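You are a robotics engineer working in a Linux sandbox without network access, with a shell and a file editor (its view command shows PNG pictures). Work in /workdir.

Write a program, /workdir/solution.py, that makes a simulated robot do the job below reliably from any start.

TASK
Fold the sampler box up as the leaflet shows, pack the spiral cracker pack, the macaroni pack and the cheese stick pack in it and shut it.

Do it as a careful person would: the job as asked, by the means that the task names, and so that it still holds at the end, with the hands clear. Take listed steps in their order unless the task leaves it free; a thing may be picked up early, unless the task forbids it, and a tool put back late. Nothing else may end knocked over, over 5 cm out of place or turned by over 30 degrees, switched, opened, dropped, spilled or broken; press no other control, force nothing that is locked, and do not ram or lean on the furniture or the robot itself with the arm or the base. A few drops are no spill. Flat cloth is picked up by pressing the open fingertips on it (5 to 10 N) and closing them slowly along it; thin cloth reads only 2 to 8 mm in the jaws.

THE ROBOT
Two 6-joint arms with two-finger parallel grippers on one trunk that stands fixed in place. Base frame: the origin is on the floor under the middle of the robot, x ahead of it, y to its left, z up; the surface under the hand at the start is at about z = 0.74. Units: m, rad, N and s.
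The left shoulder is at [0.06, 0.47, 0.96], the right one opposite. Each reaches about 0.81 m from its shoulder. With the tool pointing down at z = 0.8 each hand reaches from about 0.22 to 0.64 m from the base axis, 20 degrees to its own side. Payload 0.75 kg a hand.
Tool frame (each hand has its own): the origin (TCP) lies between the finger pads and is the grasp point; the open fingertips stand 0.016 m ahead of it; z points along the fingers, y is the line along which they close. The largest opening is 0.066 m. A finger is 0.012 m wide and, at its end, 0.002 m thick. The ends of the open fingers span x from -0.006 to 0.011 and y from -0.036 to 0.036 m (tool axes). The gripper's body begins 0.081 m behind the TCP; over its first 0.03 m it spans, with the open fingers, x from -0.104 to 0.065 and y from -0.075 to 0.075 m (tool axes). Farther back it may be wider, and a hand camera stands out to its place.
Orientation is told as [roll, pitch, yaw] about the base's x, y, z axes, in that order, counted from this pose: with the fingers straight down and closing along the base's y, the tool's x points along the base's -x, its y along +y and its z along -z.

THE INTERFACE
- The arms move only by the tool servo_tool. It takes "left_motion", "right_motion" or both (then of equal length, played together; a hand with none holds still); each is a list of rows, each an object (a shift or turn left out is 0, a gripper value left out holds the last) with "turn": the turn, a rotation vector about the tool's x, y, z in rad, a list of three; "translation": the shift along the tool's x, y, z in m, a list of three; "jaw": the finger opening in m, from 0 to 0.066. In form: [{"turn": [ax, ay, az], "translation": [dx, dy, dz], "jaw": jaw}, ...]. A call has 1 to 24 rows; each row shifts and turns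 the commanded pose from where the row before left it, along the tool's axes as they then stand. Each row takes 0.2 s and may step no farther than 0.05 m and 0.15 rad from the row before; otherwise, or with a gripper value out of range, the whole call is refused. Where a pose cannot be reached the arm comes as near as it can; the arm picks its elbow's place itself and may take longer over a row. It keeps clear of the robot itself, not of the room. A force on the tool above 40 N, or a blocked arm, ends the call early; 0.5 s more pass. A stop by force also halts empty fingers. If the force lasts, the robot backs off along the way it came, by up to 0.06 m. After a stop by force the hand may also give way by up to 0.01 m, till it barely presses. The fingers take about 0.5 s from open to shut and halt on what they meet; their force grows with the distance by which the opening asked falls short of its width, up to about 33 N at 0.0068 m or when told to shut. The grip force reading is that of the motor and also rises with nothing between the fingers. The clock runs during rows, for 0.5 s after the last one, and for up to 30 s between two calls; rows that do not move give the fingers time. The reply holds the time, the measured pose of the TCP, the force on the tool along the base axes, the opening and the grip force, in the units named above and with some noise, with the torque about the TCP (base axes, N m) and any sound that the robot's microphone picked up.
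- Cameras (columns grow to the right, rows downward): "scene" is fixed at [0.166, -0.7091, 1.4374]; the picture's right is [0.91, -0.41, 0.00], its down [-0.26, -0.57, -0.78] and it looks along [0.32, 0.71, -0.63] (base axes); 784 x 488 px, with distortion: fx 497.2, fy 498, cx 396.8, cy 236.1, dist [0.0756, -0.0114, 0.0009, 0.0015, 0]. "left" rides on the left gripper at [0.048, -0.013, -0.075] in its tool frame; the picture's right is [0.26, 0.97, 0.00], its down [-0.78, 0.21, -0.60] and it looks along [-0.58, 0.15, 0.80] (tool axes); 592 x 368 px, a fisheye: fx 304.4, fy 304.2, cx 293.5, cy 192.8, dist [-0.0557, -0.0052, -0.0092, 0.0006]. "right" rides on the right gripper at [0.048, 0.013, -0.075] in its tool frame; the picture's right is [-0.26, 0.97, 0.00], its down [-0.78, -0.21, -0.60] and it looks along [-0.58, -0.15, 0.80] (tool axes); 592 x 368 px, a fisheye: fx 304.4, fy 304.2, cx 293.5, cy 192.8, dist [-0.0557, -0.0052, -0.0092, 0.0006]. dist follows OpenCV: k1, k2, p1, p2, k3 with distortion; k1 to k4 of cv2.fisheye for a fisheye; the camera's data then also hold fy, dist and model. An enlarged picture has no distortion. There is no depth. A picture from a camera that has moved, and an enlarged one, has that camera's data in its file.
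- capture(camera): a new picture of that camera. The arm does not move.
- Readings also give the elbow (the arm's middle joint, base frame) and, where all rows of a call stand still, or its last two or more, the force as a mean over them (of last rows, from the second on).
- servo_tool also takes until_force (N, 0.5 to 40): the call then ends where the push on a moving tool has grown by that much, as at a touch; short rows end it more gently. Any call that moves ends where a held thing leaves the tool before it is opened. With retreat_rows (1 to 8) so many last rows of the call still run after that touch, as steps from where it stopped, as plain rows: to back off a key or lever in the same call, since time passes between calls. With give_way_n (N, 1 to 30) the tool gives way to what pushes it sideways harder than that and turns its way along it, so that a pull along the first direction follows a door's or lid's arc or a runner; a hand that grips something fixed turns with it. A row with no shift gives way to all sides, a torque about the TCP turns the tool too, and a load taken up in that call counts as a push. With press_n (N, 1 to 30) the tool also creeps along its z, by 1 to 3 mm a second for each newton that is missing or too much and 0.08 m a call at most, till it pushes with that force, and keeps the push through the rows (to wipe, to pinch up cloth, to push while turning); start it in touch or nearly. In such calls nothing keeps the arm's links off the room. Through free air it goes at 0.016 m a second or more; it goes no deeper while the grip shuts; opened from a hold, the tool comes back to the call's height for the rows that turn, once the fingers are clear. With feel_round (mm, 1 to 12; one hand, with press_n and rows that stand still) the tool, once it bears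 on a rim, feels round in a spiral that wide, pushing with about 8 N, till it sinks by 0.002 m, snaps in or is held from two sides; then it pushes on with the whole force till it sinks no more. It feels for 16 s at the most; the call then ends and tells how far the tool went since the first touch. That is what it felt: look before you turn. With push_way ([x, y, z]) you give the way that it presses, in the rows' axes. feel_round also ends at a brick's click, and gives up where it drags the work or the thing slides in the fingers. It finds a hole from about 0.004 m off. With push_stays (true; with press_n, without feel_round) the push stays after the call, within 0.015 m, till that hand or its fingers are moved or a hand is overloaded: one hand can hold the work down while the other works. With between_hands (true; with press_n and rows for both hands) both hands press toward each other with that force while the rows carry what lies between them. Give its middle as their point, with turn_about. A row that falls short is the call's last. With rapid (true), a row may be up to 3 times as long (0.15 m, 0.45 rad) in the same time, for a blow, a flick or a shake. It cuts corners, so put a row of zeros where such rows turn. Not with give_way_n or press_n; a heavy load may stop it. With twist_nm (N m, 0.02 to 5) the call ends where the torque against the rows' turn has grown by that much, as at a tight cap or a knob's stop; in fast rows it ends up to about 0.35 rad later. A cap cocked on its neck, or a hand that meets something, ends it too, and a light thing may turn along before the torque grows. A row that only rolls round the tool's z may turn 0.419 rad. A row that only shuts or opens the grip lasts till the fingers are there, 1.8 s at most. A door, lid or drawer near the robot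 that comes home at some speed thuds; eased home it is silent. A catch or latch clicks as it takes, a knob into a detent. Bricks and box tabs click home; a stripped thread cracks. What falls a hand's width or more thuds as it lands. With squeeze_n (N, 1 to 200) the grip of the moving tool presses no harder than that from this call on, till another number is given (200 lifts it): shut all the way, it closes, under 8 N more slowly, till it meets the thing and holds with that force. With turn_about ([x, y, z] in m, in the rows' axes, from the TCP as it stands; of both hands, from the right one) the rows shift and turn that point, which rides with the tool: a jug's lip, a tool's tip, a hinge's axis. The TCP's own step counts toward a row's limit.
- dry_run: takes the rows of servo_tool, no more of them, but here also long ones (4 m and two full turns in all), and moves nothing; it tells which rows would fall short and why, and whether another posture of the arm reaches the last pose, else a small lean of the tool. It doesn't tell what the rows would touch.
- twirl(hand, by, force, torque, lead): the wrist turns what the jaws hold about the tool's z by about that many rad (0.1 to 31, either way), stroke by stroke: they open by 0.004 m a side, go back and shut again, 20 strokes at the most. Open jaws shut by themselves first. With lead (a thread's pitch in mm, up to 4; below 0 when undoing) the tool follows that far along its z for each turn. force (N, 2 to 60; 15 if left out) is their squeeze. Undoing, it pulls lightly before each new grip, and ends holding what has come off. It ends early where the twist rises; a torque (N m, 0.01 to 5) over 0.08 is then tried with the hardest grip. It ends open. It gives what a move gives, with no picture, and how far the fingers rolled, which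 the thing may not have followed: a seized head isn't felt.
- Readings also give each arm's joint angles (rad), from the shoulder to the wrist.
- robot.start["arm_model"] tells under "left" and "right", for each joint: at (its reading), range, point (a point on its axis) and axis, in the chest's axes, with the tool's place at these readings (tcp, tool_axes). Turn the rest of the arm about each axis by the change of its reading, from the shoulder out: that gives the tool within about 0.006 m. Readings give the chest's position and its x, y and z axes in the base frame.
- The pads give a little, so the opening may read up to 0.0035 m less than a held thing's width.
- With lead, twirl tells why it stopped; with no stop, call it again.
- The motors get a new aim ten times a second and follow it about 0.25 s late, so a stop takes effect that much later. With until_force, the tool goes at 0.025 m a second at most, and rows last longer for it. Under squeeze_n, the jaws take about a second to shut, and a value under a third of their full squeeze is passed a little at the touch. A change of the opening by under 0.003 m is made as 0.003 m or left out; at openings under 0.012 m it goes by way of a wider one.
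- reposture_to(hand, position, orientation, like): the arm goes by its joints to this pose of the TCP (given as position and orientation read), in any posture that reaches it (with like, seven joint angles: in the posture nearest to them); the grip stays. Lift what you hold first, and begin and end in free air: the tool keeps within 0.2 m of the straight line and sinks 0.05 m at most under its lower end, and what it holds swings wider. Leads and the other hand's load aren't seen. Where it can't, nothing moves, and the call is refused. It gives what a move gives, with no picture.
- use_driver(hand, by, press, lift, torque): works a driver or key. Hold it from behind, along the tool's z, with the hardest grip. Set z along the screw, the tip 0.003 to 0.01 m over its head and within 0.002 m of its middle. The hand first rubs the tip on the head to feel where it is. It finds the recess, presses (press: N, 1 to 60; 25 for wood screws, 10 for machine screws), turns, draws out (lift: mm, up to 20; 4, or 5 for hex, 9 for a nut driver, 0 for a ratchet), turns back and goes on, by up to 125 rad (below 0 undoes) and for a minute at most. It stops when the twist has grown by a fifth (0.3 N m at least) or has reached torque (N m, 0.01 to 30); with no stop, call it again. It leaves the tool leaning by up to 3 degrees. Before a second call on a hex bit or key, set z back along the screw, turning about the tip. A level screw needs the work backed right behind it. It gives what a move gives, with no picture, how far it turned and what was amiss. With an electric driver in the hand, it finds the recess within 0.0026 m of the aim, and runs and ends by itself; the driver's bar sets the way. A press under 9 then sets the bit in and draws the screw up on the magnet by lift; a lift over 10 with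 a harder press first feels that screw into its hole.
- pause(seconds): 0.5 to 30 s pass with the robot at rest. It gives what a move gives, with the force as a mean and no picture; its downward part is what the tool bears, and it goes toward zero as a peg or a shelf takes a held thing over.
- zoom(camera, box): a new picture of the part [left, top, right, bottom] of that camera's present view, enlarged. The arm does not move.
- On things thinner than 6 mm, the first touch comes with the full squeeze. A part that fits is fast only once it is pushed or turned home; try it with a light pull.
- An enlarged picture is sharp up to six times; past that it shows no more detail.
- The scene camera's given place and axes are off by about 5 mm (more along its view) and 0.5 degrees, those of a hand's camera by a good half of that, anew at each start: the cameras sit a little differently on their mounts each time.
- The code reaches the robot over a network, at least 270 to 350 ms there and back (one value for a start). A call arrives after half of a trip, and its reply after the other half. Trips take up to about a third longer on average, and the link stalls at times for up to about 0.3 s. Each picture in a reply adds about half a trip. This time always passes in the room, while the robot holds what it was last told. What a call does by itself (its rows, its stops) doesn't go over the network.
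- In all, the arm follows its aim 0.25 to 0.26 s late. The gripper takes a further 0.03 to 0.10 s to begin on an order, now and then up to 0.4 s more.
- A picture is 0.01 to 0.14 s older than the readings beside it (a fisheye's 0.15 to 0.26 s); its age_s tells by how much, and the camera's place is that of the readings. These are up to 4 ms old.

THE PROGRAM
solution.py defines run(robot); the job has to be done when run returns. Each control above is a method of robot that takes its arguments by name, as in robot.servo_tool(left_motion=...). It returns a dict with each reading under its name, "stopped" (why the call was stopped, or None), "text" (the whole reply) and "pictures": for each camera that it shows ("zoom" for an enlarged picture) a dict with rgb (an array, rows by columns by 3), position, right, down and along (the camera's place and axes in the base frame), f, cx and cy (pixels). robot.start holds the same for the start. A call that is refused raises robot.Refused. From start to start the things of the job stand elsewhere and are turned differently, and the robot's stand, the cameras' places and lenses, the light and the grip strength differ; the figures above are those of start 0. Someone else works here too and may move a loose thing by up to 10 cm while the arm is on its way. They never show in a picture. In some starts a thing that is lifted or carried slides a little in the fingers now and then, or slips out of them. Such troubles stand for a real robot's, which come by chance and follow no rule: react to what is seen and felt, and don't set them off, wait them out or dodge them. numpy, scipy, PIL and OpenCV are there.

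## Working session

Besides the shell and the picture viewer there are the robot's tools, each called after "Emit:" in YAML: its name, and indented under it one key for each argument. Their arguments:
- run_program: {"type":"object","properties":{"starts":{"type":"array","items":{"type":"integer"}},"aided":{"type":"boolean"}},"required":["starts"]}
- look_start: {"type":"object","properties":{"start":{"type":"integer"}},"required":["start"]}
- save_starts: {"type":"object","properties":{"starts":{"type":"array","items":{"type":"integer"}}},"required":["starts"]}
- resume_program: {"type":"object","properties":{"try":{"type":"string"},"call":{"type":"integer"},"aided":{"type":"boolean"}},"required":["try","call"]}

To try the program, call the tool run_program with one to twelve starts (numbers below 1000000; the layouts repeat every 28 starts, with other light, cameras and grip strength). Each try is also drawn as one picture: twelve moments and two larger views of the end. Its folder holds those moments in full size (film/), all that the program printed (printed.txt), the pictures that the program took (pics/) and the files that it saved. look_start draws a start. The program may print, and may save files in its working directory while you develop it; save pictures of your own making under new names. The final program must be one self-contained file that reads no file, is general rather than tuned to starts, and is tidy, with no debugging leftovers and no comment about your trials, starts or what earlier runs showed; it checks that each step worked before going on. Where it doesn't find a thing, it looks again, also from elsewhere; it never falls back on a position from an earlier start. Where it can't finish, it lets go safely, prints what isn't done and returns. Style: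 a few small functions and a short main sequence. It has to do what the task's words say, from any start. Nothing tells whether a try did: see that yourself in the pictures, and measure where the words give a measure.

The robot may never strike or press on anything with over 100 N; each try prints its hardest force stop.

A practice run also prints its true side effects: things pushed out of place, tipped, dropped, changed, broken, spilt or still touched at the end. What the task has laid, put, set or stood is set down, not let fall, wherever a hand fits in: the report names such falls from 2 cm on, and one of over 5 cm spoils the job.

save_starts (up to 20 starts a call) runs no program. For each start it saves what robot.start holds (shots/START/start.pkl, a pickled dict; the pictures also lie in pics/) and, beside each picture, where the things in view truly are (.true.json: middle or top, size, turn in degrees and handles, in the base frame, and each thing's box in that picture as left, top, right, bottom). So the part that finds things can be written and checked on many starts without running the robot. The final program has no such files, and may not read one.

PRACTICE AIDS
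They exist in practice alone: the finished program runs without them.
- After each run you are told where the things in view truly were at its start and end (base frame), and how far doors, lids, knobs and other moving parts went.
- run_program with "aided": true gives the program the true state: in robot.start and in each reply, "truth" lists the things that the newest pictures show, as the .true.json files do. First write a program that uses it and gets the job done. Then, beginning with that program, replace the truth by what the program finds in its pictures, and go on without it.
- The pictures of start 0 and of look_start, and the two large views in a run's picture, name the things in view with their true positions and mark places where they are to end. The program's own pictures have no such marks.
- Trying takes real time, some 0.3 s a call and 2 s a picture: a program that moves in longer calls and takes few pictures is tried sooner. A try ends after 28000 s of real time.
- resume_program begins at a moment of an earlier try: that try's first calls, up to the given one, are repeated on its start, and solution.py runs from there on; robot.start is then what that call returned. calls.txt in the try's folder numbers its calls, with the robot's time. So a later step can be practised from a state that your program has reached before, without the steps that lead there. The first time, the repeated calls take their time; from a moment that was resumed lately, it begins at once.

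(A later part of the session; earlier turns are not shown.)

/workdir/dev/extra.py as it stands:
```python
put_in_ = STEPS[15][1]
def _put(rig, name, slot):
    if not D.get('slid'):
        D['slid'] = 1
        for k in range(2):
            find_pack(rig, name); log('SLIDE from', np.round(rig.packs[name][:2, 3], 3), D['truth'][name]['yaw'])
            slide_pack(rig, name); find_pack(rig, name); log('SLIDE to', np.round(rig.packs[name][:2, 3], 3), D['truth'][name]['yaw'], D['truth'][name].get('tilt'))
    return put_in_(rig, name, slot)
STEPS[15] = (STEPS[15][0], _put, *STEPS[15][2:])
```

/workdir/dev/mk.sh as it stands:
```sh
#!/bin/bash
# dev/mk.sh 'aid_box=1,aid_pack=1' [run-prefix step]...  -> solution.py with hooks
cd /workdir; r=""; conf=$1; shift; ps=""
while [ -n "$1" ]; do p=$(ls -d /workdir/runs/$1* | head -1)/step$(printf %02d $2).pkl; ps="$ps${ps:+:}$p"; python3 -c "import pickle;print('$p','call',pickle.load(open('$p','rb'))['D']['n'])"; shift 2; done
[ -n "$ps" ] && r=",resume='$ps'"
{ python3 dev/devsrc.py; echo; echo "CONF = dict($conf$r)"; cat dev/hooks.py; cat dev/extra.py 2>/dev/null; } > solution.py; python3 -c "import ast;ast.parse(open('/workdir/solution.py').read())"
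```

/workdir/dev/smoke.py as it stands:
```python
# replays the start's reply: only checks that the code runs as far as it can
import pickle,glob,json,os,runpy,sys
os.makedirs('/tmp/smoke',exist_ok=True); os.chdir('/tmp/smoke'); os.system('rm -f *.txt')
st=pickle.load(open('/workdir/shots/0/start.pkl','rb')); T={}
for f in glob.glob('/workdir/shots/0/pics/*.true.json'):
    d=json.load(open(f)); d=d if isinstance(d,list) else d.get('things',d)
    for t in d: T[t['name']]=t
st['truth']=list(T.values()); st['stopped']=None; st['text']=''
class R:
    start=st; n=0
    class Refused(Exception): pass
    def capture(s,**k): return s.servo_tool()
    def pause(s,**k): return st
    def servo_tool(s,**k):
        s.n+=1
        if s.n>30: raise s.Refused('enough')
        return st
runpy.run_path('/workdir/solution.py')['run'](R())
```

```bash
cd /workdir && cat src/4_moves.py
```

```text
# ---------------------------------------------------------------------------------------------- looking

def viewpoint(arm, eye, target, roll):
    """The hand pose that has its camera at eye, with target in sight just beyond the fingertips."""
    gaze = axes(unit(vec(-0.44, 0.11 * arm.side, 0.9)), vec(0.26 * arm.side, 0.97, 0))
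    R = axes(unit(target - eye), spin(roll) @ V) @ gaze.T
    return rigid(eye + R @ vec(-0.048, 0.013 * arm.side, 0.075 + TIP), R)


def look(arm, eye, target):
    """A view of target from eye or, where the arm does not get there, from nearer its own side."""
    lift(arm)
    things = arm.rig.things()
    for share in (0, 0.15, 0.3, 0.5):
        spot = eye + share * (vec(0.33, 0.4 * arm.side, 1.05) - eye)
        poses = [viewpoint(arm, spot, target, roll) for roll in range(-180, 180, 30)]
        postures = [(arm.at_ease(T, 0.025, things=things), T) for T in poses]
        options = [(np.abs(q - arm.aim).max(), T) for q, T in postures if q is not None]
        if options:
            arm.travel(min(options, key=lambda option: option[0])[1], 66 if arm.load is None else None)
            break
    return View(arm.rig, arm)


def inspect(arm, eye=(0, 0, 250), target=(0, -30, 0)):
    """Look at the box, also from elsewhere, till its place is known."""
    rig, views, guess = arm.rig, [], arm.rig.place
    for aside in ((0, 0, 0), (-90, 40 * arm.side, 20), (60, 90 * arm.side, 0), (-40, -60 * arm.side, 60)):
        view = look(arm, *apply(lying(guess), np.array([vec(*eye) + aside, target]) / 1000))
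        guess = rough_place([view], rig.place, rig.angles, 0.13, np.arange(-30, 31, 5))
        guess = rough_place([view], guess, rig.angles, 0.04, np.arange(-6, 7, 2))
        doubt = fit_box(rig, views + [view], (rig.place, guess), 0.01)
        if doubt is None:
            views = []
        elif doubt < 0.0016:
            return
        else:
            views, guess = views + [view], rig.place
    rig.expect({name: rig.angles[name] for name in CREASES if rig.doubts[name] and name != 'wall top'})
    raise Trouble('the box cannot be made out')


def locate(arm):
    """Follow the box's small shifts from where the hand is, or else from above."""
    rig, believed, here = arm.rig, arm.rig.place, arm.tip(arm.aim)
    jaw = np.clip(arm.width, 0, 66) if arm.load is None else None
    if fit_box(rig, [View(rig, arm)], [rig.place], 0.0025) is None:
        inspect(arm)
        arm.travel(moved(here, max(0, 70 - 1000 * (here[2, 3] - TABLE))), jaw)
    require(np.abs((rig.place - believed) * (1, 1, 0.2)).max() < 0.012, 'the box has moved')


def check(arm, name, rest, eye, target, slack=22):
    """See that a crease has come to rest at about that angle."""
    inspect(arm, eye, target)
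    require(abs(arm.rig.angles[name] - rest) < slack, f'the {name} stands at {arm.rig.angles[name]:.0f} degrees')
    arm.rig.expect({name: rest}, 1)


def calibration_poses(arm):
    """Eight views of the blank from postures that differ as much as they can."""
    rig, random, found = arm.rig, np.random.default_rng(0), []
    for _ in range(1500):
        target = apply(rig.box, random.uniform((-0.03, -0.05, 0), (0.03, 0.08, 0)) - 0.12 * V * (arm.side < 0))
        eye = target + random.uniform((-0.2, -0.05, 0.17), (0.08, 0.25, 0.27)) * (1, arm.side, 1)
        T = viewpoint(arm, eye, target, random.uniform(-100, 100))
        q = arm.at_ease(T, 0.035) if T[2, 2] < -0.45 and T[2, 3] > TABLE + 0.075 else None
        if q is not None and abs(q[3]) < 1.3 and len(found) < 100:
            found.append((q * (2, 2, 1.5, 1.5, 1.5, 0.6), T))
        if len(found) == 100:
            break
    require(len(found) >= 8, 'the blank lies out of reach')
    chosen = [max(found, key=lambda option: option[1][2, 3])]
    while len(chosen) < 8:
        chosen.append(max(found, key=lambda option: min(norm(option[0] - q) for q, _ in chosen)))
    return [T for _, T in chosen]


def survey(rig):
    """Find the blank and the table, and calibrate both arms and their cameras on the blank's outline."""
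    rig.colours, (rig.left.errors, rig.right.errors) = {}, np.zeros((2, 18))
    views = [View(rig), View(rig, rig.left), View(rig, rig.right)]
    rig.play({arm: arm.plan([parked(arm)]) for arm in rig.arms})
    views.append(View(rig))
    rig.place = rough_place(views, vec(0.42, 0.05, 0), rig.angles, 0.32, np.arange(-60, 61, 3))
    measure_table(rig, views)
    rig.leaflet = rig.edge + 0.335, -1, 1
    fits = {}

    def add(view, *reaches):
        fit = fit_camera(rig, view, reaches)
        if fit:
            fits[view] = fit
            adjust(rig, fits)

    for view in views[::3]:
        add(view, 10, 6, 4, 3)
    for arm in rig.arms:
        for T in calibration_poses(arm):
            with suppress(Trouble):  # a view from as near as the arm gets serves as well
                arm.travel(T, 66)
            add(View(rig, arm), 40, 25, 15, 8, 4, 3)
        park(arm)
    views = [view for view in fits if view.arm] + [View(rig, arm) for arm in rig.arms]
    for view in views[-2:]:
        rig.colours[view.arm.name] = np.median([other.colour for other in views if other.arm is view.arm], 0)
        view.paint(rig.colours[view.arm.name])
    measure_table(rig, views)
    for view in fits:
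        view.blank_out(rig)
        view.paint(view.colour)
    fits = {view: fit for view in fits for fit in [fit_camera(rig, view, (4, 3, 2), (0.003, 0.015))] if fit}
    agreeing = [view.arm for view, misfit in adjust(rig, fits).items() if misfit < 40]
    require(min(map(agreeing.count, rig.arms)) >= 5, 'the views of the blank do not agree')


def find_pack(rig, name):
    """Look where a pack was last seen, then all over the table."""
    spots = [vec(rig.edge + x, y * side, TABLE) for y in (0.35, 0.12, 0.55) for x in (0.24, 0.1) for side in (1, -1)]
    if name in rig.packs:
        last = rig.packs[name][:3, 3]
        spots = [last] + sorted(spots, key=lambda spot: norm(spot - last))
    for spot in spots:
        arm = rig.left if spot[1] > 0 else rig.right
        park(arm.other)
        view = look(arm, spot + vec(-0.05, 0, 0.28), spot)
        found = {pack: fit_pack(rig, view, pack) for pack in LABELS}
        for pack, T in found.items():
            if T is not None and (pack == name or norm(gap(T, rig.packs.get(pack, T))[:3]) < 0.13):
                rig.packs[pack] = T
        if found[name] is not None:
            return
    raise Trouble(f'the {name} cannot be found')


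# ---------------------------------------------------------------------------------------------- handling

def parked(arm):
    return rigid(vec(0.3, 0.42 * arm.side, 1.0), DOWN)


def lift(arm):
    """Stop pushing and rise above the walls."""
    here, arm.holds = arm.tip(), None
    if here[2, 3] < TABLE + 0.08:
        arm.go([here, moved(here, 95 - 1000 * (here[2, 3] - TABLE))])


def park(arm):
    if norm(gap(arm.tip(), parked(arm))[:3]) > 0.05:
        lift(arm)
        arm.travel(parked(arm))


def bear(arm, T, force):
    """Press down at T with about that force; return the push that it takes."""
    push = force - 9
    arm.go([T, (T, None, push)])
    for _ in range(3):
        require(gap(T, arm.tip())[2] < 0.011, 'the fingers find nothing to press on')
        if force - arm.force[2] < 2.5:
            break
        push += min(force - arm.force[2], 8)
        arm.go([(T, None, push)])
    return push


def press(arm, T, force):
    arm.go([moved(T, 7)])
    arm.settle(2)
    bear(arm, T, force)


def hold(arm, v, slant, jaw=44, z=3.5, force=24):
    """Pin the box to the table with the open fingertips, at v on its centre line."""
    if arm.holds != v:
        spot = lambda: arm.rig.pose((0, v, z), lean(0, slant * arm.side), -U * arm.side)
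        lift(arm)
        park(arm.other)
        arm.travel(moved(spot(), 70), jaw)
        locate(arm)
        press(arm, spot(), force)
        arm.holds = v


def close_on(arm, way, squeeze, name, widths=(1, 5)):
    """Shut the jaws along a way, wait till they have stopped, and see that they hold something that wide."""
    arm.go(way, squeeze_n=squeeze)
    for _ in range(3):
        if arm.grip < 2 or arm.width > widths[1]:
            arm.rig.pause(0.6)
    require(widths[0] < arm.width < widths[1], f'the fingers missed the {name}')


def drag_spot(arm, ends):
    """A hand pose in the box's frame, on a panel that still lies flat, that is in reach at both ends of a drag."""
    rig = arm.rig
    if rig.packed:
        rows = [-110] if arm.side > 0 else [-250]
    else:
        flat = rig.angles['front wall'] + rig.angles['inner wall'] < 10
        rows = (-200, -160, -250) if arm.side < 0 else (160, 110, 40) if flat else [-10]
    for roll, v, u in grid((0, 40, -40), rows, (0, 50, -50)).reshape(-1, 3):
        grip = rigid(vec(u, v, 3.5) / 1000, spin(roll) @ axes(lean(0, 15 * arm.side), -U * arm.side))
        if all((T @ grip)[0, 3] > rig.edge + 0.02 and arm.at_ease(moved(T @ grip, z), 0.02, 0) is not None
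               for T in ends for z in (0, 70)):
            return grip
    raise Trouble('the box lies out of reach')


def drag(rig, goal):
    """Slide the box to the place goal under a fingertip of each hand."""
    for arm in rig.arms:
        park(arm)
    grips = {arm: drag_spot(arm, (rig.box, lying(goal))) for arm in rig.arms}
    for arm in rig.arms:
        arm.travel(moved(rig.box @ grips[arm], 70), 66)
    locate(rig.right)
    spots = {arm: (rig.box @ grip, lying(goal) @ grip) for arm, grip in grips.items()}
    rig.play({arm: arm.plan([(moved(start, z), 0) for z in (70, 60, 40, 20, 7, 0)] + [(start, 0, 10)])
              for arm, (start, _) in spots.items()}, squeeze_n=200)
    plans = {}
    for arm, (start, end) in spots.items():
        push = np.clip(21 - 0.65 * arm.force[2], 5, 12) * (0.55 * unit(gap(end, start)[:3] + 1e-6) - Z)
        plans[arm] = arm.plan([(start, None, push * Z)] + [(end, None, push)] * 3, 10)
    rig.place = (rig.place + goal) / 2
    with suppress(Trouble):  # where a finger jams, the box has come only part of the way
        rig.play(plans)
        rig.place = goal
    rig.play({arm: arm.plan([arm.tip(), moved(arm.tip(), 90)]) for arm in rig.arms})
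    park(rig.right)
    inspect(rig.left)


def bring_box(rig, nearest=0.372, farthest=0.41, inset=0.04, toward=0, slack=1):
    """See that the box lies square before the robot, its middle between these x and inset from the table's edge.

    Where the edge keeps it far out, it also goes toward the left or right hand, whichever has to reach across.
    """
    nearest = max(nearest, rig.edge + inset)
    farthest = max(farthest, nearest + 0.02)
    middle = (nearest + farthest) / 2
    goal = vec(middle, WORK_Y + toward * max(0, middle - 0.4), 0)
    for _ in range(8):
        if (np.abs(rig.place - goal) < slack * vec(farthest - middle, 0.012, radians(3))).all():
            return
        clear_way(rig, goal)
        drag(rig, goal)
    raise Trouble('the box does not slide into place')


def make_room(rig, end, toward):
    """Bring the box to where a hand fits beside its far or near edge, with table under the fingers."""
    if end == 'far':
        farthest = min(0.393, rig.leaflet[0] - 0.175)
        bring_box(rig, min(0.372, farthest - 0.02), farthest, toward=1.5)
    else:
        bring_box(rig, 0.397, 0.43, inset=0.088, toward=toward)


class Crease:
    """The moves by which one hand raises a flat panel.  Points are (outward from the hinge, up)."""

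    def __init__(self, arm, name, hinge, outward, length, y, slant=0):
        self.arm, self.rig, self.name, self.length = arm, arm.rig, name, length
        self.hinge, self.outward, self.upright = vec(*hinge, 0), outward, axes(lean(0, slant * arm.side), y)

    def outer(self, point, tilt=0, jaw=66):
        """The hand pose with the outer fingertip at point, tilted toward the hinge."""
        R = rotation(np.cross(self.outward, Z) * radians(tilt))
        middle = self.hinge + self.outward * point[0] + Z * point[1] - R @ self.outward * jaw / 2
        return self.rig.box @ rigid(middle / 1000, R @ self.upright)

    def inner(self, point, tilt, jaw):
        return self.outer(vec(*point) + jaw * polar(tilt), tilt, jaw)

    def edge(self, angle, inset=0):
        """A point on the panel's underside, inset from its free edge."""
        return vec(0, 1.5) + polar(angle) * (self.length - inset) + polar(angle - 90) * 1.5

    def force(self, angle, newtons):
        along, up = polar(angle) * newtons
        return self.rig.box[:3, :3] @ (self.outward * along + Z * up)

    def felt_angle(self):
        T = inv(self.rig.box) @ self.arm.tip()
        finger = 1000 * T[:3, 3] + T[:3, 1] * np.sign(T[:3, 1] @ self.outward) * self.arm.width / 2 - self.hinge
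        return np.degrees(np.arctan2(finger[2] - 1.5, finger @ self.outward)) + 1.5

    def pinch(self, top, tilt, inset):
        """Pin the card behind the crease, close the other finger on the panel's edge and roll the edge up."""
        arm, span = self.arm, self.length + inset - 1
        wide = min(66, span + 9)
        at = lambda tilt, jaw, z=0: self.inner((-inset, 3.5 + z), tilt, jaw)
        arm.go([(at(tilt, wide, 20), wide), at(tilt, wide, 7)])
        arm.settle()
        push = bear(arm, at(tilt, wide), 28)
        arm.go([(at(tilt, span + slack), 0, push) for slack in (5, 2, 0, 0, 0)], squeeze_n=12)
        arm.go([(at(t, span - t / 10), 0, push) for t in (0, 3, 6, 10, 15, *range(20, top - 2, 6), top)])
        here, wide = arm.tip(), min(66, arm.width + 9)
        aside = here[:3, 1] * np.sign(here[:3, 1] @ self.rig.box[:3, :3] @ self.outward) * (wide - arm.width) / 2
        arm.go([(here, 0, arm.push / 2), (moved(here, 0, aside), wide, 2),
                *[(moved(here, z, aside), wide) for z in (2, 4, 12)], (moved(here, 20, aside), 66)])

    def seen_angle(self, rise):
        """Measure the panel's angle, which should have grown by about that much."""
        angle = self.rig.angles[self.name] + rise
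        self.rig.expect({self.name: angle}, 20 if angle > 2 else 0)
        locate(self.arm)
        return self.rig.angles[self.name]

    def break_in(self, tops, inset):
        """Pinch the panel up, a little and then more, till a finger fits under its edge.  Returns its angle."""
        angle = self.seen_angle(0)
        for tilt in (-2.3, -2.3, -1.5, -3, -2, -1, -2.3):
            if angle < 14.5:
                self.pinch(tops[1] if angle > 6 else tops[0], tilt, inset)
                angle = self.seen_angle(9)
        require(angle >= 14.5, f'the {self.name} slips out of the pinch')
        return angle

    def stand_up(self, tops=(24, 30), inset=8):
        """Lead the panel's edge along its arc with the outer finger till it stands upright."""
        arm = self.arm
        arm.travel(self.inner((-7, 70), 0, 66), 66)
        angle = self.break_in(tops, inset)
        start = min(angle, 50)
        under = self.edge(start)[1] - 4 if start < 28 else 14
        arc = [*np.arange(start + 4, 55, 5), 60, 70, 80, 90]
        if angle < 62:
            arm.go([self.outer((self.length + 7, 40), 10), self.outer((self.length + 6, 9))])
            arm.settle()
            approach = self.length + 2, 4.5
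        else:
            approach = self.edge(start) + (0, 30)
        self.rig.expect({self.name: 50})
        leading = lambda t: self.outer(self.edge(t) - (0, np.interp(t, (55, 80), (under, 16))))
        arm.go([self.outer(approach)] +
               [(leading(t), 66, self.force(180, 4 if t < 65 else 2)) for t in (start, start, *arc)])

    def pushing(self, angle, newtons=0):
        return self.outer(self.edge(angle, 13), -4), 66, self.force(angle + 90, newtons)

    def ease_back(self, top):
        self.arm.go([self.pushing(t) for t in np.linspace(top, 95, 4)] +
                    [self.outer(self.edge(80)), self.outer(self.edge(80) + (0, 30))])

    def take_as_handle(self, pose, squeeze):
        """Close the jaws on the upright panel, with the outer finger staying at pose(jaw)."""
        close_on(self.arm, [(pose(jaw), jaw) for jaw in (55, 44, 33, 22, 11, 3, 0, 0, 0)], squeeze, self.name)
```

```bash
cd /workdir && cat src/5_steps.py
```

```text
# ---------------------------------------------------------------------------------------------- the packs

def choose_grip(arm, source, goals, sideways):
    """The most upright grip on a pack that is in easy reach where it lies and at a goal, and that goal."""
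    leans = grid(sideways, (0, 10, -10, 20, -20, 30, -30)).reshape(-1, 2)
    for u, v in sorted(leans, key=lambda angles: 3 * abs(angles[0]) + abs(angles[1])):
        for y in (U, -U):
            grip = rigid(Z * (12 + 0.3 * abs(u)) / 1000, axes(lean(u, v), y))
            fits = lambda T: all(arm.at_ease(moved(T @ grip, z), 0.02) is not None for z in (0, 70))
            if fits(source):
                for goal in (goal @ rigid(np.zeros(3), spin(turn)) for goal in goals for turn in (0, 180)):
                    if fits(goal):
                        return grip, goal
    return None


def still_there(arm, name, slack):
    """Look at a pack anew and tell whether it lies about where it was last seen."""
    rig, last = arm.rig, arm.rig.packs[name]
    seen = fit_pack(rig, View(rig, arm), name)
    if seen is None:
        find_pack(rig, name)
        return False
    rig.packs[name] = seen @ rigid(np.zeros(3), spin(180 * (seen[:3, 0] @ last[:3, 0] < 0)))
    return norm(gap(rig.packs[name], last) * np.repeat((1, 0.1), 3)) < slack


def pick_up(rig, name, goals, sideways):
    """Grip a pack.  Returns the arm and its poses at the pack and at one of the goals, or None if out of reach."""
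    for _ in range(6):
        arm = rig.left if rig.packs[name][1, 3] > 0 else rig.right
        lift(arm)
        park(arm.other)
        choice = choose_grip(arm, rig.packs[name], goals, sideways)
        if choice is None:
            return None
        grip, goal = choice
        at_pack = lambda: rig.packs[name] @ grip
        arm.travel(moved(at_pack(), 70), 50 if norm(gap(at_pack(), rig.box)[:2]) < 0.085 else 66)
        if still_there(arm, name, 0.025):
            arm.go([moved(at_pack(), 28)])
            arm.settle()
            if still_there(arm, name, 0.009):
                arm.go([at_pack()])
                close_on(arm, [(at_pack(), 0)] * 6, 15, name, (25, 42))
                return arm, at_pack(), goal @ grip
    raise Trouble(f'the {name} keeps moving')


def set_down(arm, T):
    """Lower the held pack to T and open the fingers a little."""
    arm.go([moved(T, 15), T, T])
    arm.go([(T, arm.width + 5)] * 3)
    arm.load = None


def carry(arm, name, source, goal, into_box=False):
    """Take the held pack from source to goal and set it down; if that fails, put it back.  Returns where it went."""
    rig, box, pack = arm.rig, arm.rig.box, arm.rig.packs.pop(name)
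    arm.load = apply(inv(source) @ pack, PACK_POINTS)
    try:
        arm.go([moved(source, 75)])
        require(arm.width > 25, f'the {name} slipped out of the fingers')
        arm.travel(moved(goal, 80))
        if into_box:
            locate(arm)
            goal = rig.box @ inv(box) @ goal
        arm.go([moved(goal, 55)])
        arm.settle()
        require(arm.width > 25, f'the {name} slipped out of the fingers')
        set_down(arm, moved(goal, 1))
        pack = goal @ inv(source) @ pack
    except Trouble:
        if arm.width > 25:
            lift(arm)
            arm.travel(moved(source, 75))
            set_down(arm, moved(source, 1))
        raise
    finally:
        rig.packs[name], arm.load = pack, None
    return goal


def work_area(rig, goal):
    """Points of the table that the box sweeps on its way to goal, and that the hands need around it there."""
    places = [*np.linspace(rig.place, goal, 8), *(goal + grid((-0.03, 0.03), (-0.02, 0.02), [0]).reshape(-1, 3))]
    return np.vstack([box_points(place, rig.angles) for place in places])[:, :2]


def slide_pack(rig, name):
    """Slide a pack that no grip reaches toward the middle of its hand's reach, under the shut fingertips."""
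    top = apply(rig.packs[name], 0.027 * Z)
    arm = rig.left if top[1] > 0 else rig.right
    way = 70 * unit(vec(0.45, 0.45 * arm.side, top[2]) - top)
    for v, u, roll in grid((0, 20, -20, 35, -35), (0, -20, 20, -35, -48), (90, 0, 180, 270)).reshape(-1, 3):
        T = rigid(top - way / 10000, axes(lean(u, v), spin(roll) @ U))
        if all(arm.at_ease(S, 0.012, 46) is not None for S in (T, moved(T, 60), moved(T, 0, way))):
            arm.travel(moved(T, 60), 46)
            if still_there(arm, name, 0.009):
                arm.go([(moved(T, z), 0) for z in (60, 50, 30, 10)])
                arm.settle(2)
                arm.go([T, (T, 0, 7), (moved(T, 0, way), 0, 7 * (0.5 * unit(way) - Z))], 10)
                arm.go([arm.tip(), moved(arm.tip(), 60)])
            return
    raise Trouble(f'the {name} is out of reach')


def set_aside(rig, name, area):
    """Move a pack to the nearest free spot that is in easy reach."""
    here = rig.packs[name]
    side = np.sign(here[1, 3])
    spots = grid(rig.edge + np.arange(0.075, 0.37, 0.015), side * np.arange(0.2, 0.62, 0.015), [TABLE]).reshape(-1, 3)
    others = [apply(T, PACK_POINTS)[:, :2] for pack, T in rig.packs.items() if pack != name]
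    free = ((cdist(spots[:, :2], area).min(1) > 0.09) & (cdist(spots[:, :2], np.vstack(others)).min(1) > 0.09) &
            (rig.ends[0] + 0.075 < spots[:, 1]) & (spots[:, 1] < rig.ends[1] - 0.075) & (rig.room(spots) > 0.11) &
            (norm(spots[:, :2] - (0.06, 0.47 * side), axis=1) < 0.53) & (spots[:, 0] > 0.3))
    spots = sorted(spots[free], key=lambda spot: norm(spot - here[:3, 3]))[:12:2]
    held = pick_up(rig, name, [rigid(spot, here[:3, :3]) for spot in spots], (0, 8, -8, 16, -16, 24, -24))
    if held:
        arm, source, goal = held
        carry(arm, name, source, goal)
        arm.go([(moved(goal, 3), 60), moved(goal, 85)])
    else:
        slide_pack(rig, name)
    find_pack(rig, name)


def clear_way(rig, goal):
    """Move the packs that lie in the box's way to goal."""
    area = work_area(rig, goal)
    for _ in range(7):
        gaps = {name: cdist(apply(T, PACK_POINTS)[:, :2], area).min() for name, T in rig.packs.items()}
        in_the_way = [name for name in sorted(gaps, key=gaps.get) if gaps[name] < 0.022 and name not in rig.packed]
        if not in_the_way:
            return
        set_aside(rig, in_the_way[0], area)
    raise Trouble('the packs stay in the way')


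def push_outward(arm, T, out):
    """Tip the open hand inward and slide the pack that it stands over toward the side wall."""
    box = arm.rig.box
    upright = axes(lean(0, 18 * arm.side), U * np.sign(T[:3, 1] @ box[:3, 0]))

    def pose(u, z, tilt, jaw):
        R = rotation(np.cross(upright[:, 2], out) * radians(tilt))
        return box @ rigid((out * u + vec(0, PACK_V, z) + R @ out * jaw / 2) / 1000, R @ upright), jaw

    arm.go([pose(14, 20, 12, 44), pose(14, 21, 25, 46), pose(30, 21, 25, 46), pose(30, 21, 25, 46),
            pose(24, 30, 25, 46), pose(20, 85, 15, 46)], 12)


def is_packed(rig, name):
    u, v, z = apply(inv(rig.box) @ rig.packs[name], PACK_POINTS).T * 1000
    return np.abs(u).max() < 84 and -80 < v.min() and v.max() < 66


def put_in(rig, name, slot):
    """Put a pack in the box: at its far side (slot 1), its near side (-1) or between them (0)."""
    bring_box(rig, inset=0.05, slack=2 if rig.packed else 1.3)
    find_pack(rig, name)
    if not is_packed(rig, name):
        goals = [rig.box @ rigid(vec(36 * slot, PACK_V, 3 if slot else 7) / 1000)]
        for _ in range(4):
            held = pick_up(rig, name, goals, [0])
            if held:
                break
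            set_aside(rig, name, work_area(rig, rig.place))
        require(held, f'the {name} is out of reach')
        arm, source, goal = held
        T = carry(arm, name, source, goal, into_box=True)
        if slot:
            push_outward(arm, T, slot * U)
        else:
            arm.go([moved(T, 25), moved(T, 80)], 12)
        inspect(arm)
        find_pack(rig, name)
    require(is_packed(rig, name), f'the {name} does not lie in the box')
    rig.packed.add(name)


# ---------------------------------------------------------------------------------------------- the box

def find_packs(rig):
    for name in LABELS:
        if name not in rig.packs:
            find_pack(rig, name)


def fold_side(rig, end):
    name, out = f'{end} side', OUTWARD[end]
    make_room(rig, end, 0)
    hold(rig.right, -50, 20, 38)
    crease = Crease(rig.left, name, (86.5 * out, 45), out * U, 51.5, -U, 8.5)
    crease.stand_up()
    ears = {f'{end} front ear': -42, f'{end} back ear': -42}
    rig.expect({name: 94, **ears})
    rig.left.go([crease.pushing(t, 4) for t in np.linspace(105, 156, 6)])
    for force in (13, 16, 19, 22):
        rig.left.go([crease.pushing(156, force)] * 5)
        if crease.felt_angle() > 154:
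            break
    rig.pause(6)
    crease.ease_back(156)
    check(rig.left, name, 94, (-10 * out, 50, 230), (50 * out, 10, 0))
    rig.expect(ears, 1)


def fold_ear(rig, end, wall):
    """Take an ear in the jaws and turn it about its crease."""
    name, out, way = f'{end} {wall} ear', OUTWARD[end], 1 if wall == 'front' else -1
    arm = rig.left if wall == 'front' else rig.right
    bring_box(rig, *((0.372, 0.393) if end == 'far' else (0.378, 0.41)), toward=0.5 * way)
    hold(arm.other, -150 * way, 15)

    def at(angle, z=0):
        point = panel_point(name, {f'{end} side': 91, name: angle}, 118 * out, 120 * way, 1.5)
        return rig.pose(point + z * Z, lean(-6 * (end == 'far'), 7 * way), spin(angle * out * way) @ U * out * way)

    start = np.clip(rig.angles[name], -12, 90)
    arm.travel(at(start, 50), 62 if start < 45 else 30)
    locate(arm)
    arm.go([at(start)])
    rig.expect({name: 93})
    rig.expect({f'{end} side': 92.5}, 1)
    close_on(arm, [(at(start), 0)] * 4, 20, name)
    arm.go([at(angle) for angle in np.linspace(start, 159, int(160 - start) // 6 + 1)])
    rig.pause(6)
    require(arm.width > 1, f'the {name} slipped out of the fingers')
    arm.go([at(angle) for angle in np.linspace(159, 96, 11)] + [(at(96), 20)] * 3 + [at(96, 45)])
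    check(arm, name, 93, (-80 * out, 20 * way, 190), (50 * out, 60 * way, 20))


def inner_point(front, bend, inset, z):
    """A point of the inner wall, with the front wall at one angle and the two creases above it bent by another."""
    top = max(bend / 7, bend - 120)
    return panel_point('inner wall', {'front wall': front, 'wall top': top, 'inner wall': bend - top},
                       0, 188.4 - inset, z)


def raise_front(rig):
    """Stand the inner wall up and raise the front wall by it."""
    arm = rig.left
    bring_box(rig, inset=0.065, toward=0.4)
    hold(rig.right, -112, 25)
    crease = Crease(arm, 'inner wall', (0, 132.5), V, 55.9, V)
    crease.stand_up((32, 37), 4.5)
    crease.take_as_handle(lambda jaw: rig.pose(inner_point(0, 90, 16, 0), -Z, V, jaw), 20)
    at = lambda front, bend: rig.pose(inner_point(front, bend, 16, 1.5), lean(0, 90 - front - bend), V)
    rig.expect({'front wall': 50, 'inner wall': 30})
    arm.go([at(front, 90 - 0.75 * front) for front in np.linspace(0, 92, 13)])
    rig.pause(6)
    arm.go([at(front, 48.6 - 0.3 * front) for front in np.linspace(92, 54, 5)] + [(at(54, 32), 20)] * 3 +
           [moved(at(54, 32), 35)])
    check(arm, 'front wall', 52, (-150, 130, 170), (0, 80, 20))


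def press_tabs_home(rig):
    """Press on the crest of the double wall while the hand that grips it works it down, till its tabs are home."""
    left, right = rig.arms
    rig.expect({'front wall': 90.5, 'wall top': 60, 'inner wall': 119}, 1.5)
    on_crest, clicks = lambda: rig.pose((-55, 74, 57), lean(-22, -25), spin(315) @ V), rig.clicks
    lift(right)
    right.travel(moved(on_crest(), 70), 0)
    locate(right)
    crest, grip = on_crest(), left.tip()
    press(right, crest, 16)
    left.go([(grip, 0)] * 5, squeeze_n=5)
    bear(right, crest, 31)
    for _ in range(6):
        clicked = rig.clicks > clicks
        for squeeze, pull in ((3, 0), (10, 12), (200, 17)):
            left.go([(grip, 0, pull)] * 6, squeeze_n=squeeze)
        left.go([(left.tip(), jaw) for jaw in (0, 0, 15, 15)] + [(grip, 15)] * 2)
        if clicked:
            break
    right.go([right.tip(), crest @ rigid(-0.09 * Z)])
    require(rig.clicks > clicks, 'the tabs do not click home')


def roll_inner_wall(rig):
    """Roll the inner wall over the ears, squeeze the double wall and lock it with its tabs."""
    arm = rig.left
    bring_box(rig, inset=0.065, toward=0.4, slack=1.3)
    hold(rig.right, -112, 25)

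    def inside(front, bend, slant, outside=None, inset=18, off=0):
        point = inner_point(front, bend, inset, -1.5 - off) + 45 * U
        jaw = (outside - point[1]) / np.cos(radians(slant)) if outside else 56
        return rig.pose(point, lean(0, slant), V, -jaw), jaw

    def outside(front, off=0):
        return rig.pose(panel_point('front wall', {'front wall': front}, 45, 124, -off), lean(0, 45), V, 66), 66

    if rig.angles['wall top'] + rig.angles['inner wall'] < 65:
        way = [inside(52, 32, 25, off=14), inside(52, 32, 25), inside(70, 48, 25), inside(85, 70, 25),
               inside(90, 90, 25, 98), inside(90, 105, 25, 90)]
    else:
        way = [outside(45, 20), outside(55), outside(75), outside(91)]
    arm.travel(moved(way[0][0], 50), way[0][1])
    locate(arm)
    try:
        arm.go(way + [inside(90, 120, 22, 85)], 12)
        wall = rig.pose((45, 83.5, 20), lean(10, 0), V, 10)
        arm.go([inside(90, 135, 18, 84, 16), inside(90, 150, 12, 84, 14), inside(90, 165, 5, 84, 14), (wall, 12)] +
               [(wall, 0)] * 3, 5, squeeze_n=200)
        for _ in range(4):
            arm.go([(arm.tip(), 0, 3)] * 6)
            if arm.width < 10.5:
                break
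        require(7 < arm.width < 14, 'the fingers do not hold the double wall')
        press_tabs_home(rig)
    except Trouble:
        rig.expect({'front wall': 50, 'inner wall': 70})
        rig.expect({'wall top': 38}, 5)
        arm.go([(arm.tip(), jaw) for jaw in (20, 35, 50, 66, 66)] + [moved(arm.tip(), 70, 15 * V)])
        raise
    park(rig.right)
    arm.go([(arm.tip(), jaw) for jaw in (20, 40, 40)] + [moved(arm.tip(), 70)], squeeze_n=200)
    rig.expect({'wall top': 90, 'inner wall': 90}, 1.5)
    rig.expect({'front wall': 89.5})


def lock_front(rig):
    """Lock the double front wall.  It stays upright only when its tabs are home."""
    if rig.angles['front wall'] < 80:
        roll_inner_wall(rig)
    check(rig.left, 'front wall', 90, (0, 20, 230), (0, 30, 0), 12)
    rig.expect(dict.fromkeys(('front wall', 'wall top', 'inner wall', 'far front ear', 'near front ear'), 90), 0)
    rig.expect(dict.fromkeys(('far side', 'near side'), 91.5), 0)


def fold_back_and_flap(rig):
    """Raise the back wall by the flap, then lay the lid back, which folds the flap in."""
    arm = rig.right
    bring_box(rig, toward=-0.5)
    hold(rig.left, -10, 20, 66)
    crease = Crease(arm, 'flap', (0, -285.6), -V, 42.9, V)
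    crease.stand_up()
    point = lambda back, flap, z: panel_point('flap', {'back wall': back, 'flap': flap}, 0, -312.5, z)
    crease.take_as_handle(lambda jaw: rig.pose(point(0, 90, 0), -Z, V, -jaw), 15)

    def at(back, flap):
        along, up = polar(back) * back / 30
        return rig.pose(point(back, flap, 1.5) + (0, -along, up), lean(0, back + flap - 90), V)

    rig.expect({'back wall': 4, 'flap': 56})
    arm.go([at(back, 90 - back) for back in np.linspace(0, 90, 18)])
    require(arm.width > 1, 'the flap slipped out of the fingers')
    arm.go([at(back, 100 - back / 0.9) for back in np.linspace(90, 0, 18)])
    rig.pause(6)
    arm.go([at(0, flap) for flap in (90, 80, 70)] + [(at(0, 70), 30)] * 3 + [moved(at(0, 70), 60, -15 * V)])
    check(arm, 'flap', 56, (-60, -290, 220), (0, -220, 0))


def fold_wing(rig, end):
    name, out = f'{end} wing', OUTWARD[end]
    make_room(rig, end, 0.8)
    hold(rig.left, -126, 25)
    crease = Crease(rig.right, name, (82 * out, -232), out * U, 43.3, U, 5.7)
    crease.stand_up((24, 27))
    rig.expect({name: 96})
    rig.expect({'back wall': 1}, 3)
    rig.right.go([crease.pushing(t, np.interp(t, (105, 175), (3, 9))) for t in (*np.linspace(105, 175, 7), 175)])
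    rig.pause(1.1)
    crease.ease_back(170)
    check(rig.right, name, 96, (-10 * out, -240, 230), (40 * out, -190, 0))


def steady_box(rig):
    """Press on the front wall, so that the box does not tip while its lid comes up."""
    hold(rig.left, 77, 35, z=55, force=16)


def raise_lid(rig):
    """Swing the lid up by its near wing, so that it stays high enough for a finger to get behind it."""
    arm = rig.right
    bring_box(rig, slack=2.5)
    steady_box(rig)

    def at(back, z=0):
        wing = folded('near wing', {'back wall': back, 'near wing': np.interp(back, (0, 30), (95, 101))})
        normal, fingers = wing[:3, 2], lean(0, 0.56 * back - 25)
        return rig.pose(apply(wing, vec(-112, -205, 1.5)) + z * Z, unit(fingers - normal * (fingers @ normal)), normal)

    start = np.clip(rig.angles['back wall'] - 2, 2, 20)
    arm.travel(at(start, 50), 36)
    locate(arm)
    arm.go([at(start)])
    rig.expect({'back wall': 20})
    close_on(arm, [(at(start), 0)] * 4, 8, 'near wing')
    arm.go([at(back) for back in np.linspace(start, 72, 13)])
    arm.settle(2)
    rig.pause(5)
    arm.go([at(back) for back in np.linspace(72, 36, 6)] + [(at(36), 24)] * 3 + [moved(at(36), 50, 30 * V)])
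    arm.go([moved(arm.tip(), 40)])
    inspect(arm, (-130, -220, 300), (0, -130, 40))
    require(rig.angles['back wall'] > 8, 'the lid falls flat again')


def behind_lid(rig, back, lid, off=0):
    """The pose of the shut fingers on the outside of the lid, near its free edge."""
    reach, slant = (np.interp(back + lid, (6, 30), ends) for ends in ((267, 252), (45, 55)))
    point = panel_point('lid', {'back wall': back, 'lid': lid}, 0, -reach, -3 - off)
    return rig.pose(point, lean(0, 0.17 * lid - slant), U)


def at_flap(rig, v, z, slant):
    return rig.pose((0, v, z), lean(0, slant), -U)


def lower_lid(rig):
    """Push the lid over from behind till its wings are in the box and its flap hangs before the other hand."""
    left, right = rig.arms
    steady_box(rig)
    back, lid = max(6, rig.angles['back wall'] - 14), np.clip(rig.angles['lid'] - 5, 0, 45)
    start = behind_lid(rig, back, lid)
    clear = moved(start, 15, -60 * V)
    right.travel(moved(clear, 90), 0)
    rig.expect({'back wall': 89, 'lid': 92, 'flap': 88})
    right.go([clear, moved(start, 0, -35 * V), start])
    right.go([behind_lid(rig, angle, lid) for angle in np.linspace(back, 90, 12)] +
             [behind_lid(rig, 90, angle) for angle in np.linspace(lid, 50, 8)])
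    left.holds = None
    left.go([left.tip(), at_flap(rig, 80, 62, 35), (at_flap(rig, 108, 64, 18), 66)])
    right.go([behind_lid(rig, 90, angle) for angle in np.linspace(50, 72, 5)])
    require(gap(right.tip(), behind_lid(rig, 90, 72))[2] < 0.025, 'the wings do not go into the box')


def tuck_flap(rig):
    """Sweep the flap in behind the front wall, and work the jaws so that its edge slides down off the fingers."""
    left, right = rig.arms
    left.settle()
    right.settle()
    stages = [(108, 64, 18, 72, 66), (83, 65, 18, 66, 66), (66, 65, 18, 66, 66), (66, 64, 18, 70, 10),
              (66, 62, 20, 74, 66), (68, 61, 24, 78, 10), (74, 60, 32, 82, 66)]  # v, z, slant, lid angle, jaw
    for start, end in zip(stages, stages[1:]):
        way = np.linspace(start, end, 5)[1:]
        rig.play({left: left.plan([(at_flap(rig, *row[:3]), row[4], -2.5 * rig.box[:3, 1]) for row in way]),
                  right: right.plan([behind_lid(rig, 90, row[3]) for row in way])}, squeeze_n=200)
        pushed_out, held_up = (gap(arm.tip(), arm.tip(arm.aim))[axis] for arm, axis in ((left, 1), (right, 2)))
        require(pushed_out < 0.009 and held_up < 0.013, 'the flap does not go in')
    left.go([at_flap(rig, 85, 62, 32), at_flap(rig, 115, 100, 32)])


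def shut_lid(rig):
    arm, slope = rig.right, lambda: 180 - rig.angles['back wall'] - rig.angles['lid']
    if slope() > 12:
        lower_lid(rig)
        tuck_flap(rig)
    else:
        arm.travel(behind_lid(rig, 90, 70), 0)
    down = behind_lid(rig, 90, 90, -0.5)
    arm.go([behind_lid(rig, 90, 85), down, down])
    require(gap(arm.tip(), down)[2] < 0.012, 'the lid does not go down')
    arm.settle()
    rig.pause(6)
    park(arm)
    rig.expect({'back wall': 89, 'lid': 92})
    inspect(rig.left, (-130, 30, 190), (0, 10, 30))
    require(slope() < 4, f'the lid stands open by {slope():.0f} degrees')


def withdraw(rig):
    """Let go of whatever the hands hold and take them clear."""
    for arm in sorted(rig.arms, key=lambda arm: arm.holds is not None):
        here = arm.tip()
        if here[2, 3] < 0.96:
            arm.go([here] + [(here, min(66, arm.width + 20) if arm.holds is None else None)] * 4)
            arm.go([here @ rigid(-0.04 * Z)])
        park(arm)


def persist(rig, step, *arguments):
    """Try a step till it has worked, letting go and looking afresh after each failure."""
    for attempt in range(6):
        try:
            if attempt:
                withdraw(rig)
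            if attempt and step is not survey:
                inspect(rig.left)
            return step(rig, *arguments)
        except Trouble:
            if attempt == 5:
                raise


STEPS = [
    ('find the blank', survey),
    ('find the packs', find_packs),
    *[(f'fold the {end} side up', fold_side, end) for end in OUTWARD],
    *[(f'fold the {end} {wall} ear in', fold_ear, end, wall) for wall in ('front', 'back') for end in OUTWARD],
    ('raise the front wall', raise_front),
    ('roll the inner wall over', lock_front),
    ('fold the back wall and the flap', fold_back_and_flap),
    *[(f'fold the {end} wing in', fold_wing, end) for end in OUTWARD],
    *[(f'put the {name} in', put_in, name, slot) for name, slot in zip(LABELS, (1, -1, 0))],
    ('raise the lid', raise_lid),
    ('shut the lid', shut_lid),
]


def run(robot):
    rig, to_do = Rig(robot), list(STEPS)
    try:
        while to_do:
            persist(rig, *to_do[0][1:])
            del to_do[0]
        print('The box is folded, packed and shut.')
    except (Trouble, robot.Refused) as trouble:
        print(f'Stopped: {trouble}. Not done:', '; '.join(what for what, *_ in to_do))
    with suppress(Trouble, robot.Refused):
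        withdraw(rig)
```

```bash
cd /workdir && mv dev/extra.py dev/extra_slide.py && dev/mk.sh 'aid_box=0,aid_pack=0' && python3 dev/smoke.py 2>&1 | tail -3; cat dev/hooks.py; cat dev/t44.py
```

```text
stopped enough


# ================================================================ DEV HOOKS (not part of the final program)
import sys as _sys, pickle as _pickle, time as _time, os as _os
np.set_printoptions(precision=3, suppress=True, linewidth=200)
D = dict(n=0, truth={}, seen={}, gauge=None, time=0, views=[], t0=_time.time(), step='')
def log(*a, f='log.txt'):
    with open(f, 'a') as o: print(*a, file=o)
    if f == 'log.txt': log(*a, f='moves.txt')
def _name(n):
    return n.replace('sampler box ', '').replace('left ', 'far ').replace('right ', 'near ').replace('lid wing', 'wing').replace('lid flap', 'flap')
SHORT = {'far side':'F','near side':'N','far front ear':'Ff','near front ear':'Nf','far back ear':'Fb','near back ear':'Nb','front wall':'front','wall top':'top','inner wall':'inner','back wall':'back','lid':'lid','far wing':'Fw','near wing':'Nw','flap':'flap'}
class Proxy:
    def __init__(s, robot): s.robot, s.start, s.Refused = robot, robot.start, robot.Refused; s.note(robot.start)
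    def note(s, r):
        D['time'] = r.get('time_s', D['time']); D['now'] = set(); D['text'] = r.get('text', '')
        for t in r.get('truth') or []:
            n = _name(t['name']); o = D['truth'].get(n)
            if o and 'centre' in o and 'centre' in t and n not in SHORT and norm(vec(*o['centre']) - t['centre']) > 0.015 and not any(k in caller(4) for k in ('carry', 'drag', 'push_outward')): log('  MOVED', D['n'], n, caller(3), np.round(o['centre'], 3), np.round(t['centre'], 3), round(t['yaw'] - o['yaw']), 'seen at', D['seen'][n])
        for t in r.get('truth') or []: n = _name(t['name']); D['truth'][n] = t; D['seen'][n] = D['n']; D['now'].add(n)
    def __getattr__(s, k):
        def call(**kw):
            r = getattr(s.robot, k)(**kw); D['n'] += 1; s.note(r)
            if r.get('stopped') or 'short' in r.get('text', ''):
                log('  STOP', D['n'], caller(2), (r['stopped'] or r['text'][max(0, r['text'].find('out of reach')):])[:150], f='moves.txt'); log(D['n'], r['text'], kw, f='stops.txt')
            return r
        return call
def t_angles(): return {n: D['truth'][n]['now'] for n in SHORT if n in D['now']}
def t_place(raw=False):
    t = {n: D['truth'][n] for n in D['now']}
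    if 'sampler box' not in t: return None
    b = t['sampler box']; c = vec(*b['centre'][:2]); y = radians((b['yaw'] + 360) % 360 - 180); ys = []
    for k in ('lid', 'front wall', 'inner wall', 'back wall', 'flap', 'wall top'):
        if k in t: d = vec(*t[k]['centre'][:2]) - c; d *= np.sign(d @ vec(-np.sin(y), np.cos(y))); ys.append((np.arctan2(-d[0], d[1]), d @ d))
    ys.append((y, 0.06 ** 2)); y = np.average([a for a, _ in ys], weights=[w for _, w in ys])
    if raw or D['gauge'] is None: return vec(*c, y)
    T = D['gauge'] @ lying((*c, y)); return vec(*T[:2, 3], np.arctan2(T[1, 0], T[0, 0]))
def t_pack(name):
    if name not in D['now']: return None
    t = D['truth'][name]; return D['gauge'] @ lying((*t['centre'][:2], radians(t['yaw'])), t['foot_top_z'][0] - TABLE)
def s_angles(a): return ' '.join(f'{SHORT[n]}={a[n]:.0f}' for n in SHORT if n in a and abs(a[n]) >= 1)
def s_place(p): return '-' if p is None else f'({p[0]*1000:.0f},{p[1]*1000:.0f},{np.degrees(p[2]):.1f})'
def caller(n=2, skip=('note', 'call', 'go', 'play', 'persist', 'run', '_play', '_play2', '_fit_box', '_fit_pack', '_init', '__init__', '<dictcomp>', '<listcomp>', 'require', 'plan')):
    f = _sys._getframe(1); names = []
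    while f and len(names) < n:
        if f.f_code.co_name not in skip: names.append(f.f_code.co_name + (':%d' % f.f_lineno if not names else ''))
        f = f.f_back
    return '<'.join(names)
def s_arm(arm):
    if arm.rig.place is None: return ''
    B = inv(arm.rig.box); p = (B @ arm.tip())[:3, 3] * 1000; e = p - (B @ arm.tip(arm.aim))[:3, 3] * 1000
    return f"{arm.name[0]}[{p[0]:.0f} {p[1]:.0f} {p[2]:.0f}] e[{e[0]:.0f} {e[1]:.0f} {e[2]:.0f}] F[{' '.join('%.0f' % f for f in B[:3, :3] @ arm.force)}] w{arm.width:.1f} g{arm.grip:.0f}"
play_, fit_box_, fit_pack_, init_, pause_ = Rig.play, fit_box, fit_pack, View.__init__, Rig.pause
def _play(rig, plans, **kw):
    try: play_(rig, plans, **kw)
    finally:
        heard = D['text'].split('heard')[1][:30].replace('\n', ' ') if 'heard' in D['text'] else ''
        log(D['n'], caller(), *map(s_arm, plans), '|', s_angles(t_angles()), s_place(t_place()), heard, f='moves.txt')
        if 'left the tool' in D['text'] or 'thud' in heard: log('  !', D['n'], caller(), D['text'][:120].replace('\n', ' '), heard)
def _init(view, rig, arm=None):
    init_(view, rig, arm); view.n = D['n']
    D['views'].append(dict(n=D['n'], step=D['step'], who=caller(3), arm=arm and arm.name, lens={k: v for k, v in view.lens.items() if k != 'rgb'}, q=arm and view.q, mount=arm and view.mount, pose=view.pose, colour=view.colour,
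        place=rig.place, angles=dict(rig.angles), doubts=dict(rig.doubts), packs=dict(rig.packs), truth={n: D['truth'][n] for n in D['now']}, t_place=t_place(), gauge=D['gauge'],
        qs=[a.q for a in rig.arms], widths=[a.width for a in rig.arms], room=(rig.edge, rig.ends, rig.leaflet)))
def _fit_box(rig, views, guesses, spread):
    before, loose = rig.place, [n for n in CREASES if rig.doubts[n] > 4]; expected = dict(rig.angles); doubt = fit_box_(rig, views, guesses, spread); tp, ta = t_place(), t_angles(); ok = doubt is not None
    v = views[-1]; f = v.pose[:3, 3] + v.pose[:3, 2] * (v.pose[2, 3] - TABLE) / max(0.5, -v.pose[2, 2])
    err = None if tp is None else np.r_[(apply(rig.box @ inv(lying(tp)), f) - f)[:2] * 1000, np.degrees(rig.place[2] - tp[2])]
    off = [n for n in ta if abs(rig.angles[n] - ta[n]) > 8 and rig.doubts[n] <= 4]
    text = ' '.join(f"{SHORT[n]}={rig.angles[n]:.0f}{'?' if rig.doubts[n] > 4 else ''}/{'%.0f' % ta[n] if n in ta else '-'}" for n in SHORT if n in loose or n in off)
    big = err is not None and np.abs(err * (1, 1, 2)).max() > 3.5
    log('  fit', D['n'], caller(2), f'{doubt * 1000:.1f}' if ok else 'FAIL', ' '.join(f'm{d[0]} w{d[1]:.2f}' for d in DEBUG), 'err', None if err is None else np.round(err, 1), text, f='log.txt' if not ok or big or off and spread > 0.005 else 'moves.txt')
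    if CONF.get('aid_box'):
        if tp is not None and (not ok or big): rig.place = tp
        for n in ta:
            if n in off or not ok and n in loose: rig.angles[n] = ta[n]
        return doubt if ok else 0.001
    return doubt
def _fit_pack(rig, view, name):
    got, true = fit_pack_(rig, view, name), t_pack(name)
    if true is not None and got is not None:
        e = gap(got, true); log('  pack', D['n'], name[:6], caller(1), 'err', np.round(e[:3] * 1000, 1), round((np.degrees(e[5]) + 90) % 180 - 90, 1), f'{DEBUG[0]:.2f}', f='log.txt' if norm(e[:2]) > 0.008 else 'moves.txt')
    if true is not None and rig.place is not None and norm(true[:2, 3] - rig.place[:2]) < 0.12:
        T = inv(rig.box) @ true; log('  in box', name[:6], np.round(T[:3, 3] * 1000), round(np.degrees(np.arctan2(T[1, 0], T[0, 0]))), 'tilt', D['truth'][name].get('tilt'), 'seen' if got is not None else 'UNSEEN', f='moves.txt')
    return true if CONF.get('aid_pack') else got
Rig.play, fit_box, fit_pack, View.__init__ = _play, _fit_box, _fit_pack, _init
def _save(rig, number):
    state = dict(rig={k: v for k, v in rig.__dict__.items() if k not in ('robot', 'left', 'right', 'arms')}, arms=[{k: v for k, v in a.__dict__.items() if k != 'rig'} for a in rig.arms],
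                 D={k: D[k] for k in ('n', 'gauge')}, number=number)
    _pickle.dump(state, open(f'step{number:02d}.pkl', 'wb')); _pickle.dump(D['views'], open('views.pkl', 'wb'))
def _load(robot, path):
    qs = np.array([np.array(robot.start[f'{n}_joint angles'])[JOINTS] for n in ('left', 'right')])
    state = min((_pickle.load(open(p, 'rb')) for p in path.split(':')), key=lambda s: norm(qs - [a['q'] for a in s['arms']])); rig = Rig.__new__(Rig); rig.__dict__.update(state['rig']); rig.robot = robot; rig.arms = []
    for d in state['arms']: a = Arm.__new__(Arm); a.__dict__.update(d); a.rig = rig; rig.arms.append(a)
    rig.__dict__.setdefault('clicks', 0); rig.__dict__.setdefault('packed', set())
    if not hasattr(rig, 'doubts'): rig.angles.pop('base'); rig.doubts = {n: 1.5 * (abs(rig.angles[n]) > 0.5) for n in CREASES}
    for a in rig.arms:
        if a.limits.shape != (2, 6): a.limits = (a.limits + (0.05, -0.05)).T; a.limits[0, 2] = 0.3
    rig.left, rig.right = rig.arms; D.update(state['D']); return rig, state['number']
def _traced(step):
    def traced(rig, *a):
        try: return step(rig, *a)
        except Trouble as e:
            import traceback; tb = traceback.extract_tb(_sys.exc_info()[2])
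            log('  TROUBLE', D['n'], e, '<'.join(f'{f.name}:{f.lineno}' for f in tb[::-1] if f.name not in ('require', 'play', '_play', 'go', 'traced'))[:90], '|', s_angles(t_angles()))
            if CONF.get('stop'): raise SystemError
            raise
        finally:
            if step.__name__ == 'survey' and t_place(True) is not None and rig.place is not None:
                D['gauge'] = None; tp = t_place(True); D['gauge'] = rig.box @ inv(lying(tp))
                log('  gauge', np.round((rig.place - tp) * (1000, 1000, 57.3), 1), 'edge', np.round(rig.edge, 3), np.round(rig.ends, 2), np.round(rig.leaflet, 3))
    return traced
for _k, (_what, _step, *_a) in enumerate(STEPS):
    STEPS[_k] = (_what, _traced(_step), *_a)
survey = STEPS[0][1]
def run(robot):
    robot = Proxy(robot); first = 0
    if CONF.get('resume'): rig, first = _load(robot, CONF['resume'])
    else: rig = Rig(robot)
    try:
        for number, (what, step, *arguments) in list(enumerate(STEPS))[first:CONF.get('until')]:
            _save(rig, number); D['step'] = what
            log(f"{number} {what} @{D['n']} t={D['time']:.0f} real={_time.time() - D['t0']:.0f}", s_angles(t_angles()), s_place(t_place()))
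            persist(rig, step, *arguments)
        _save(rig, number + 1)
        if not CONF.get('until'): withdraw(rig); print('done')
        log(f"END @{D['n']} t={D['time']:.0f} real={_time.time() - D['t0']:.0f}", s_angles(t_angles()), s_place(t_place()))
    except (Trouble, robot.Refused, SystemError) as e:
        log('STOPPED', D['n'], e); print('stopped', e)
    finally: _pickle.dump(D['views'], open('views.pkl', 'wb'))
import glob,re,collections
for d in sorted(glob.glob('/workdir/runs/07[5-9]*')+glob.glob('/workdir/runs/08*')+glob.glob('/workdir/runs/09*')):
    try: L=open(d+'/moves.txt').read().split('\n')
    except: continue
    out=[];k=0;on=False;first=None
    for l in L:
        if 'press_tabs_home' not in l or 'TROUBLE' in l: continue
        if 'STOP' in l: out.append('STOP'); continue
        if 'lift:' in l or 'travel:' in l: k=-2; continue
        m=re.match(r'\d+ press_tabs_home:(\d+)\S* l\[',l)
        if m: k+=1
        if re.match(r'\d+ bear\S+press_tabs_home r',l): last=re.search(r'r\[(.*?)\].*?F\[(.*?)\]',l).groups()
        if 'click' in l: out.append(f"{'bear' if k<0 else str(k//4)+'abcR'[k%4]}")
        if re.match(r'\d+ press_tabs_home\S* r\[',l): out.append(f'/ r{last}')
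    if out: print(d[14:],' '.join(out))
```

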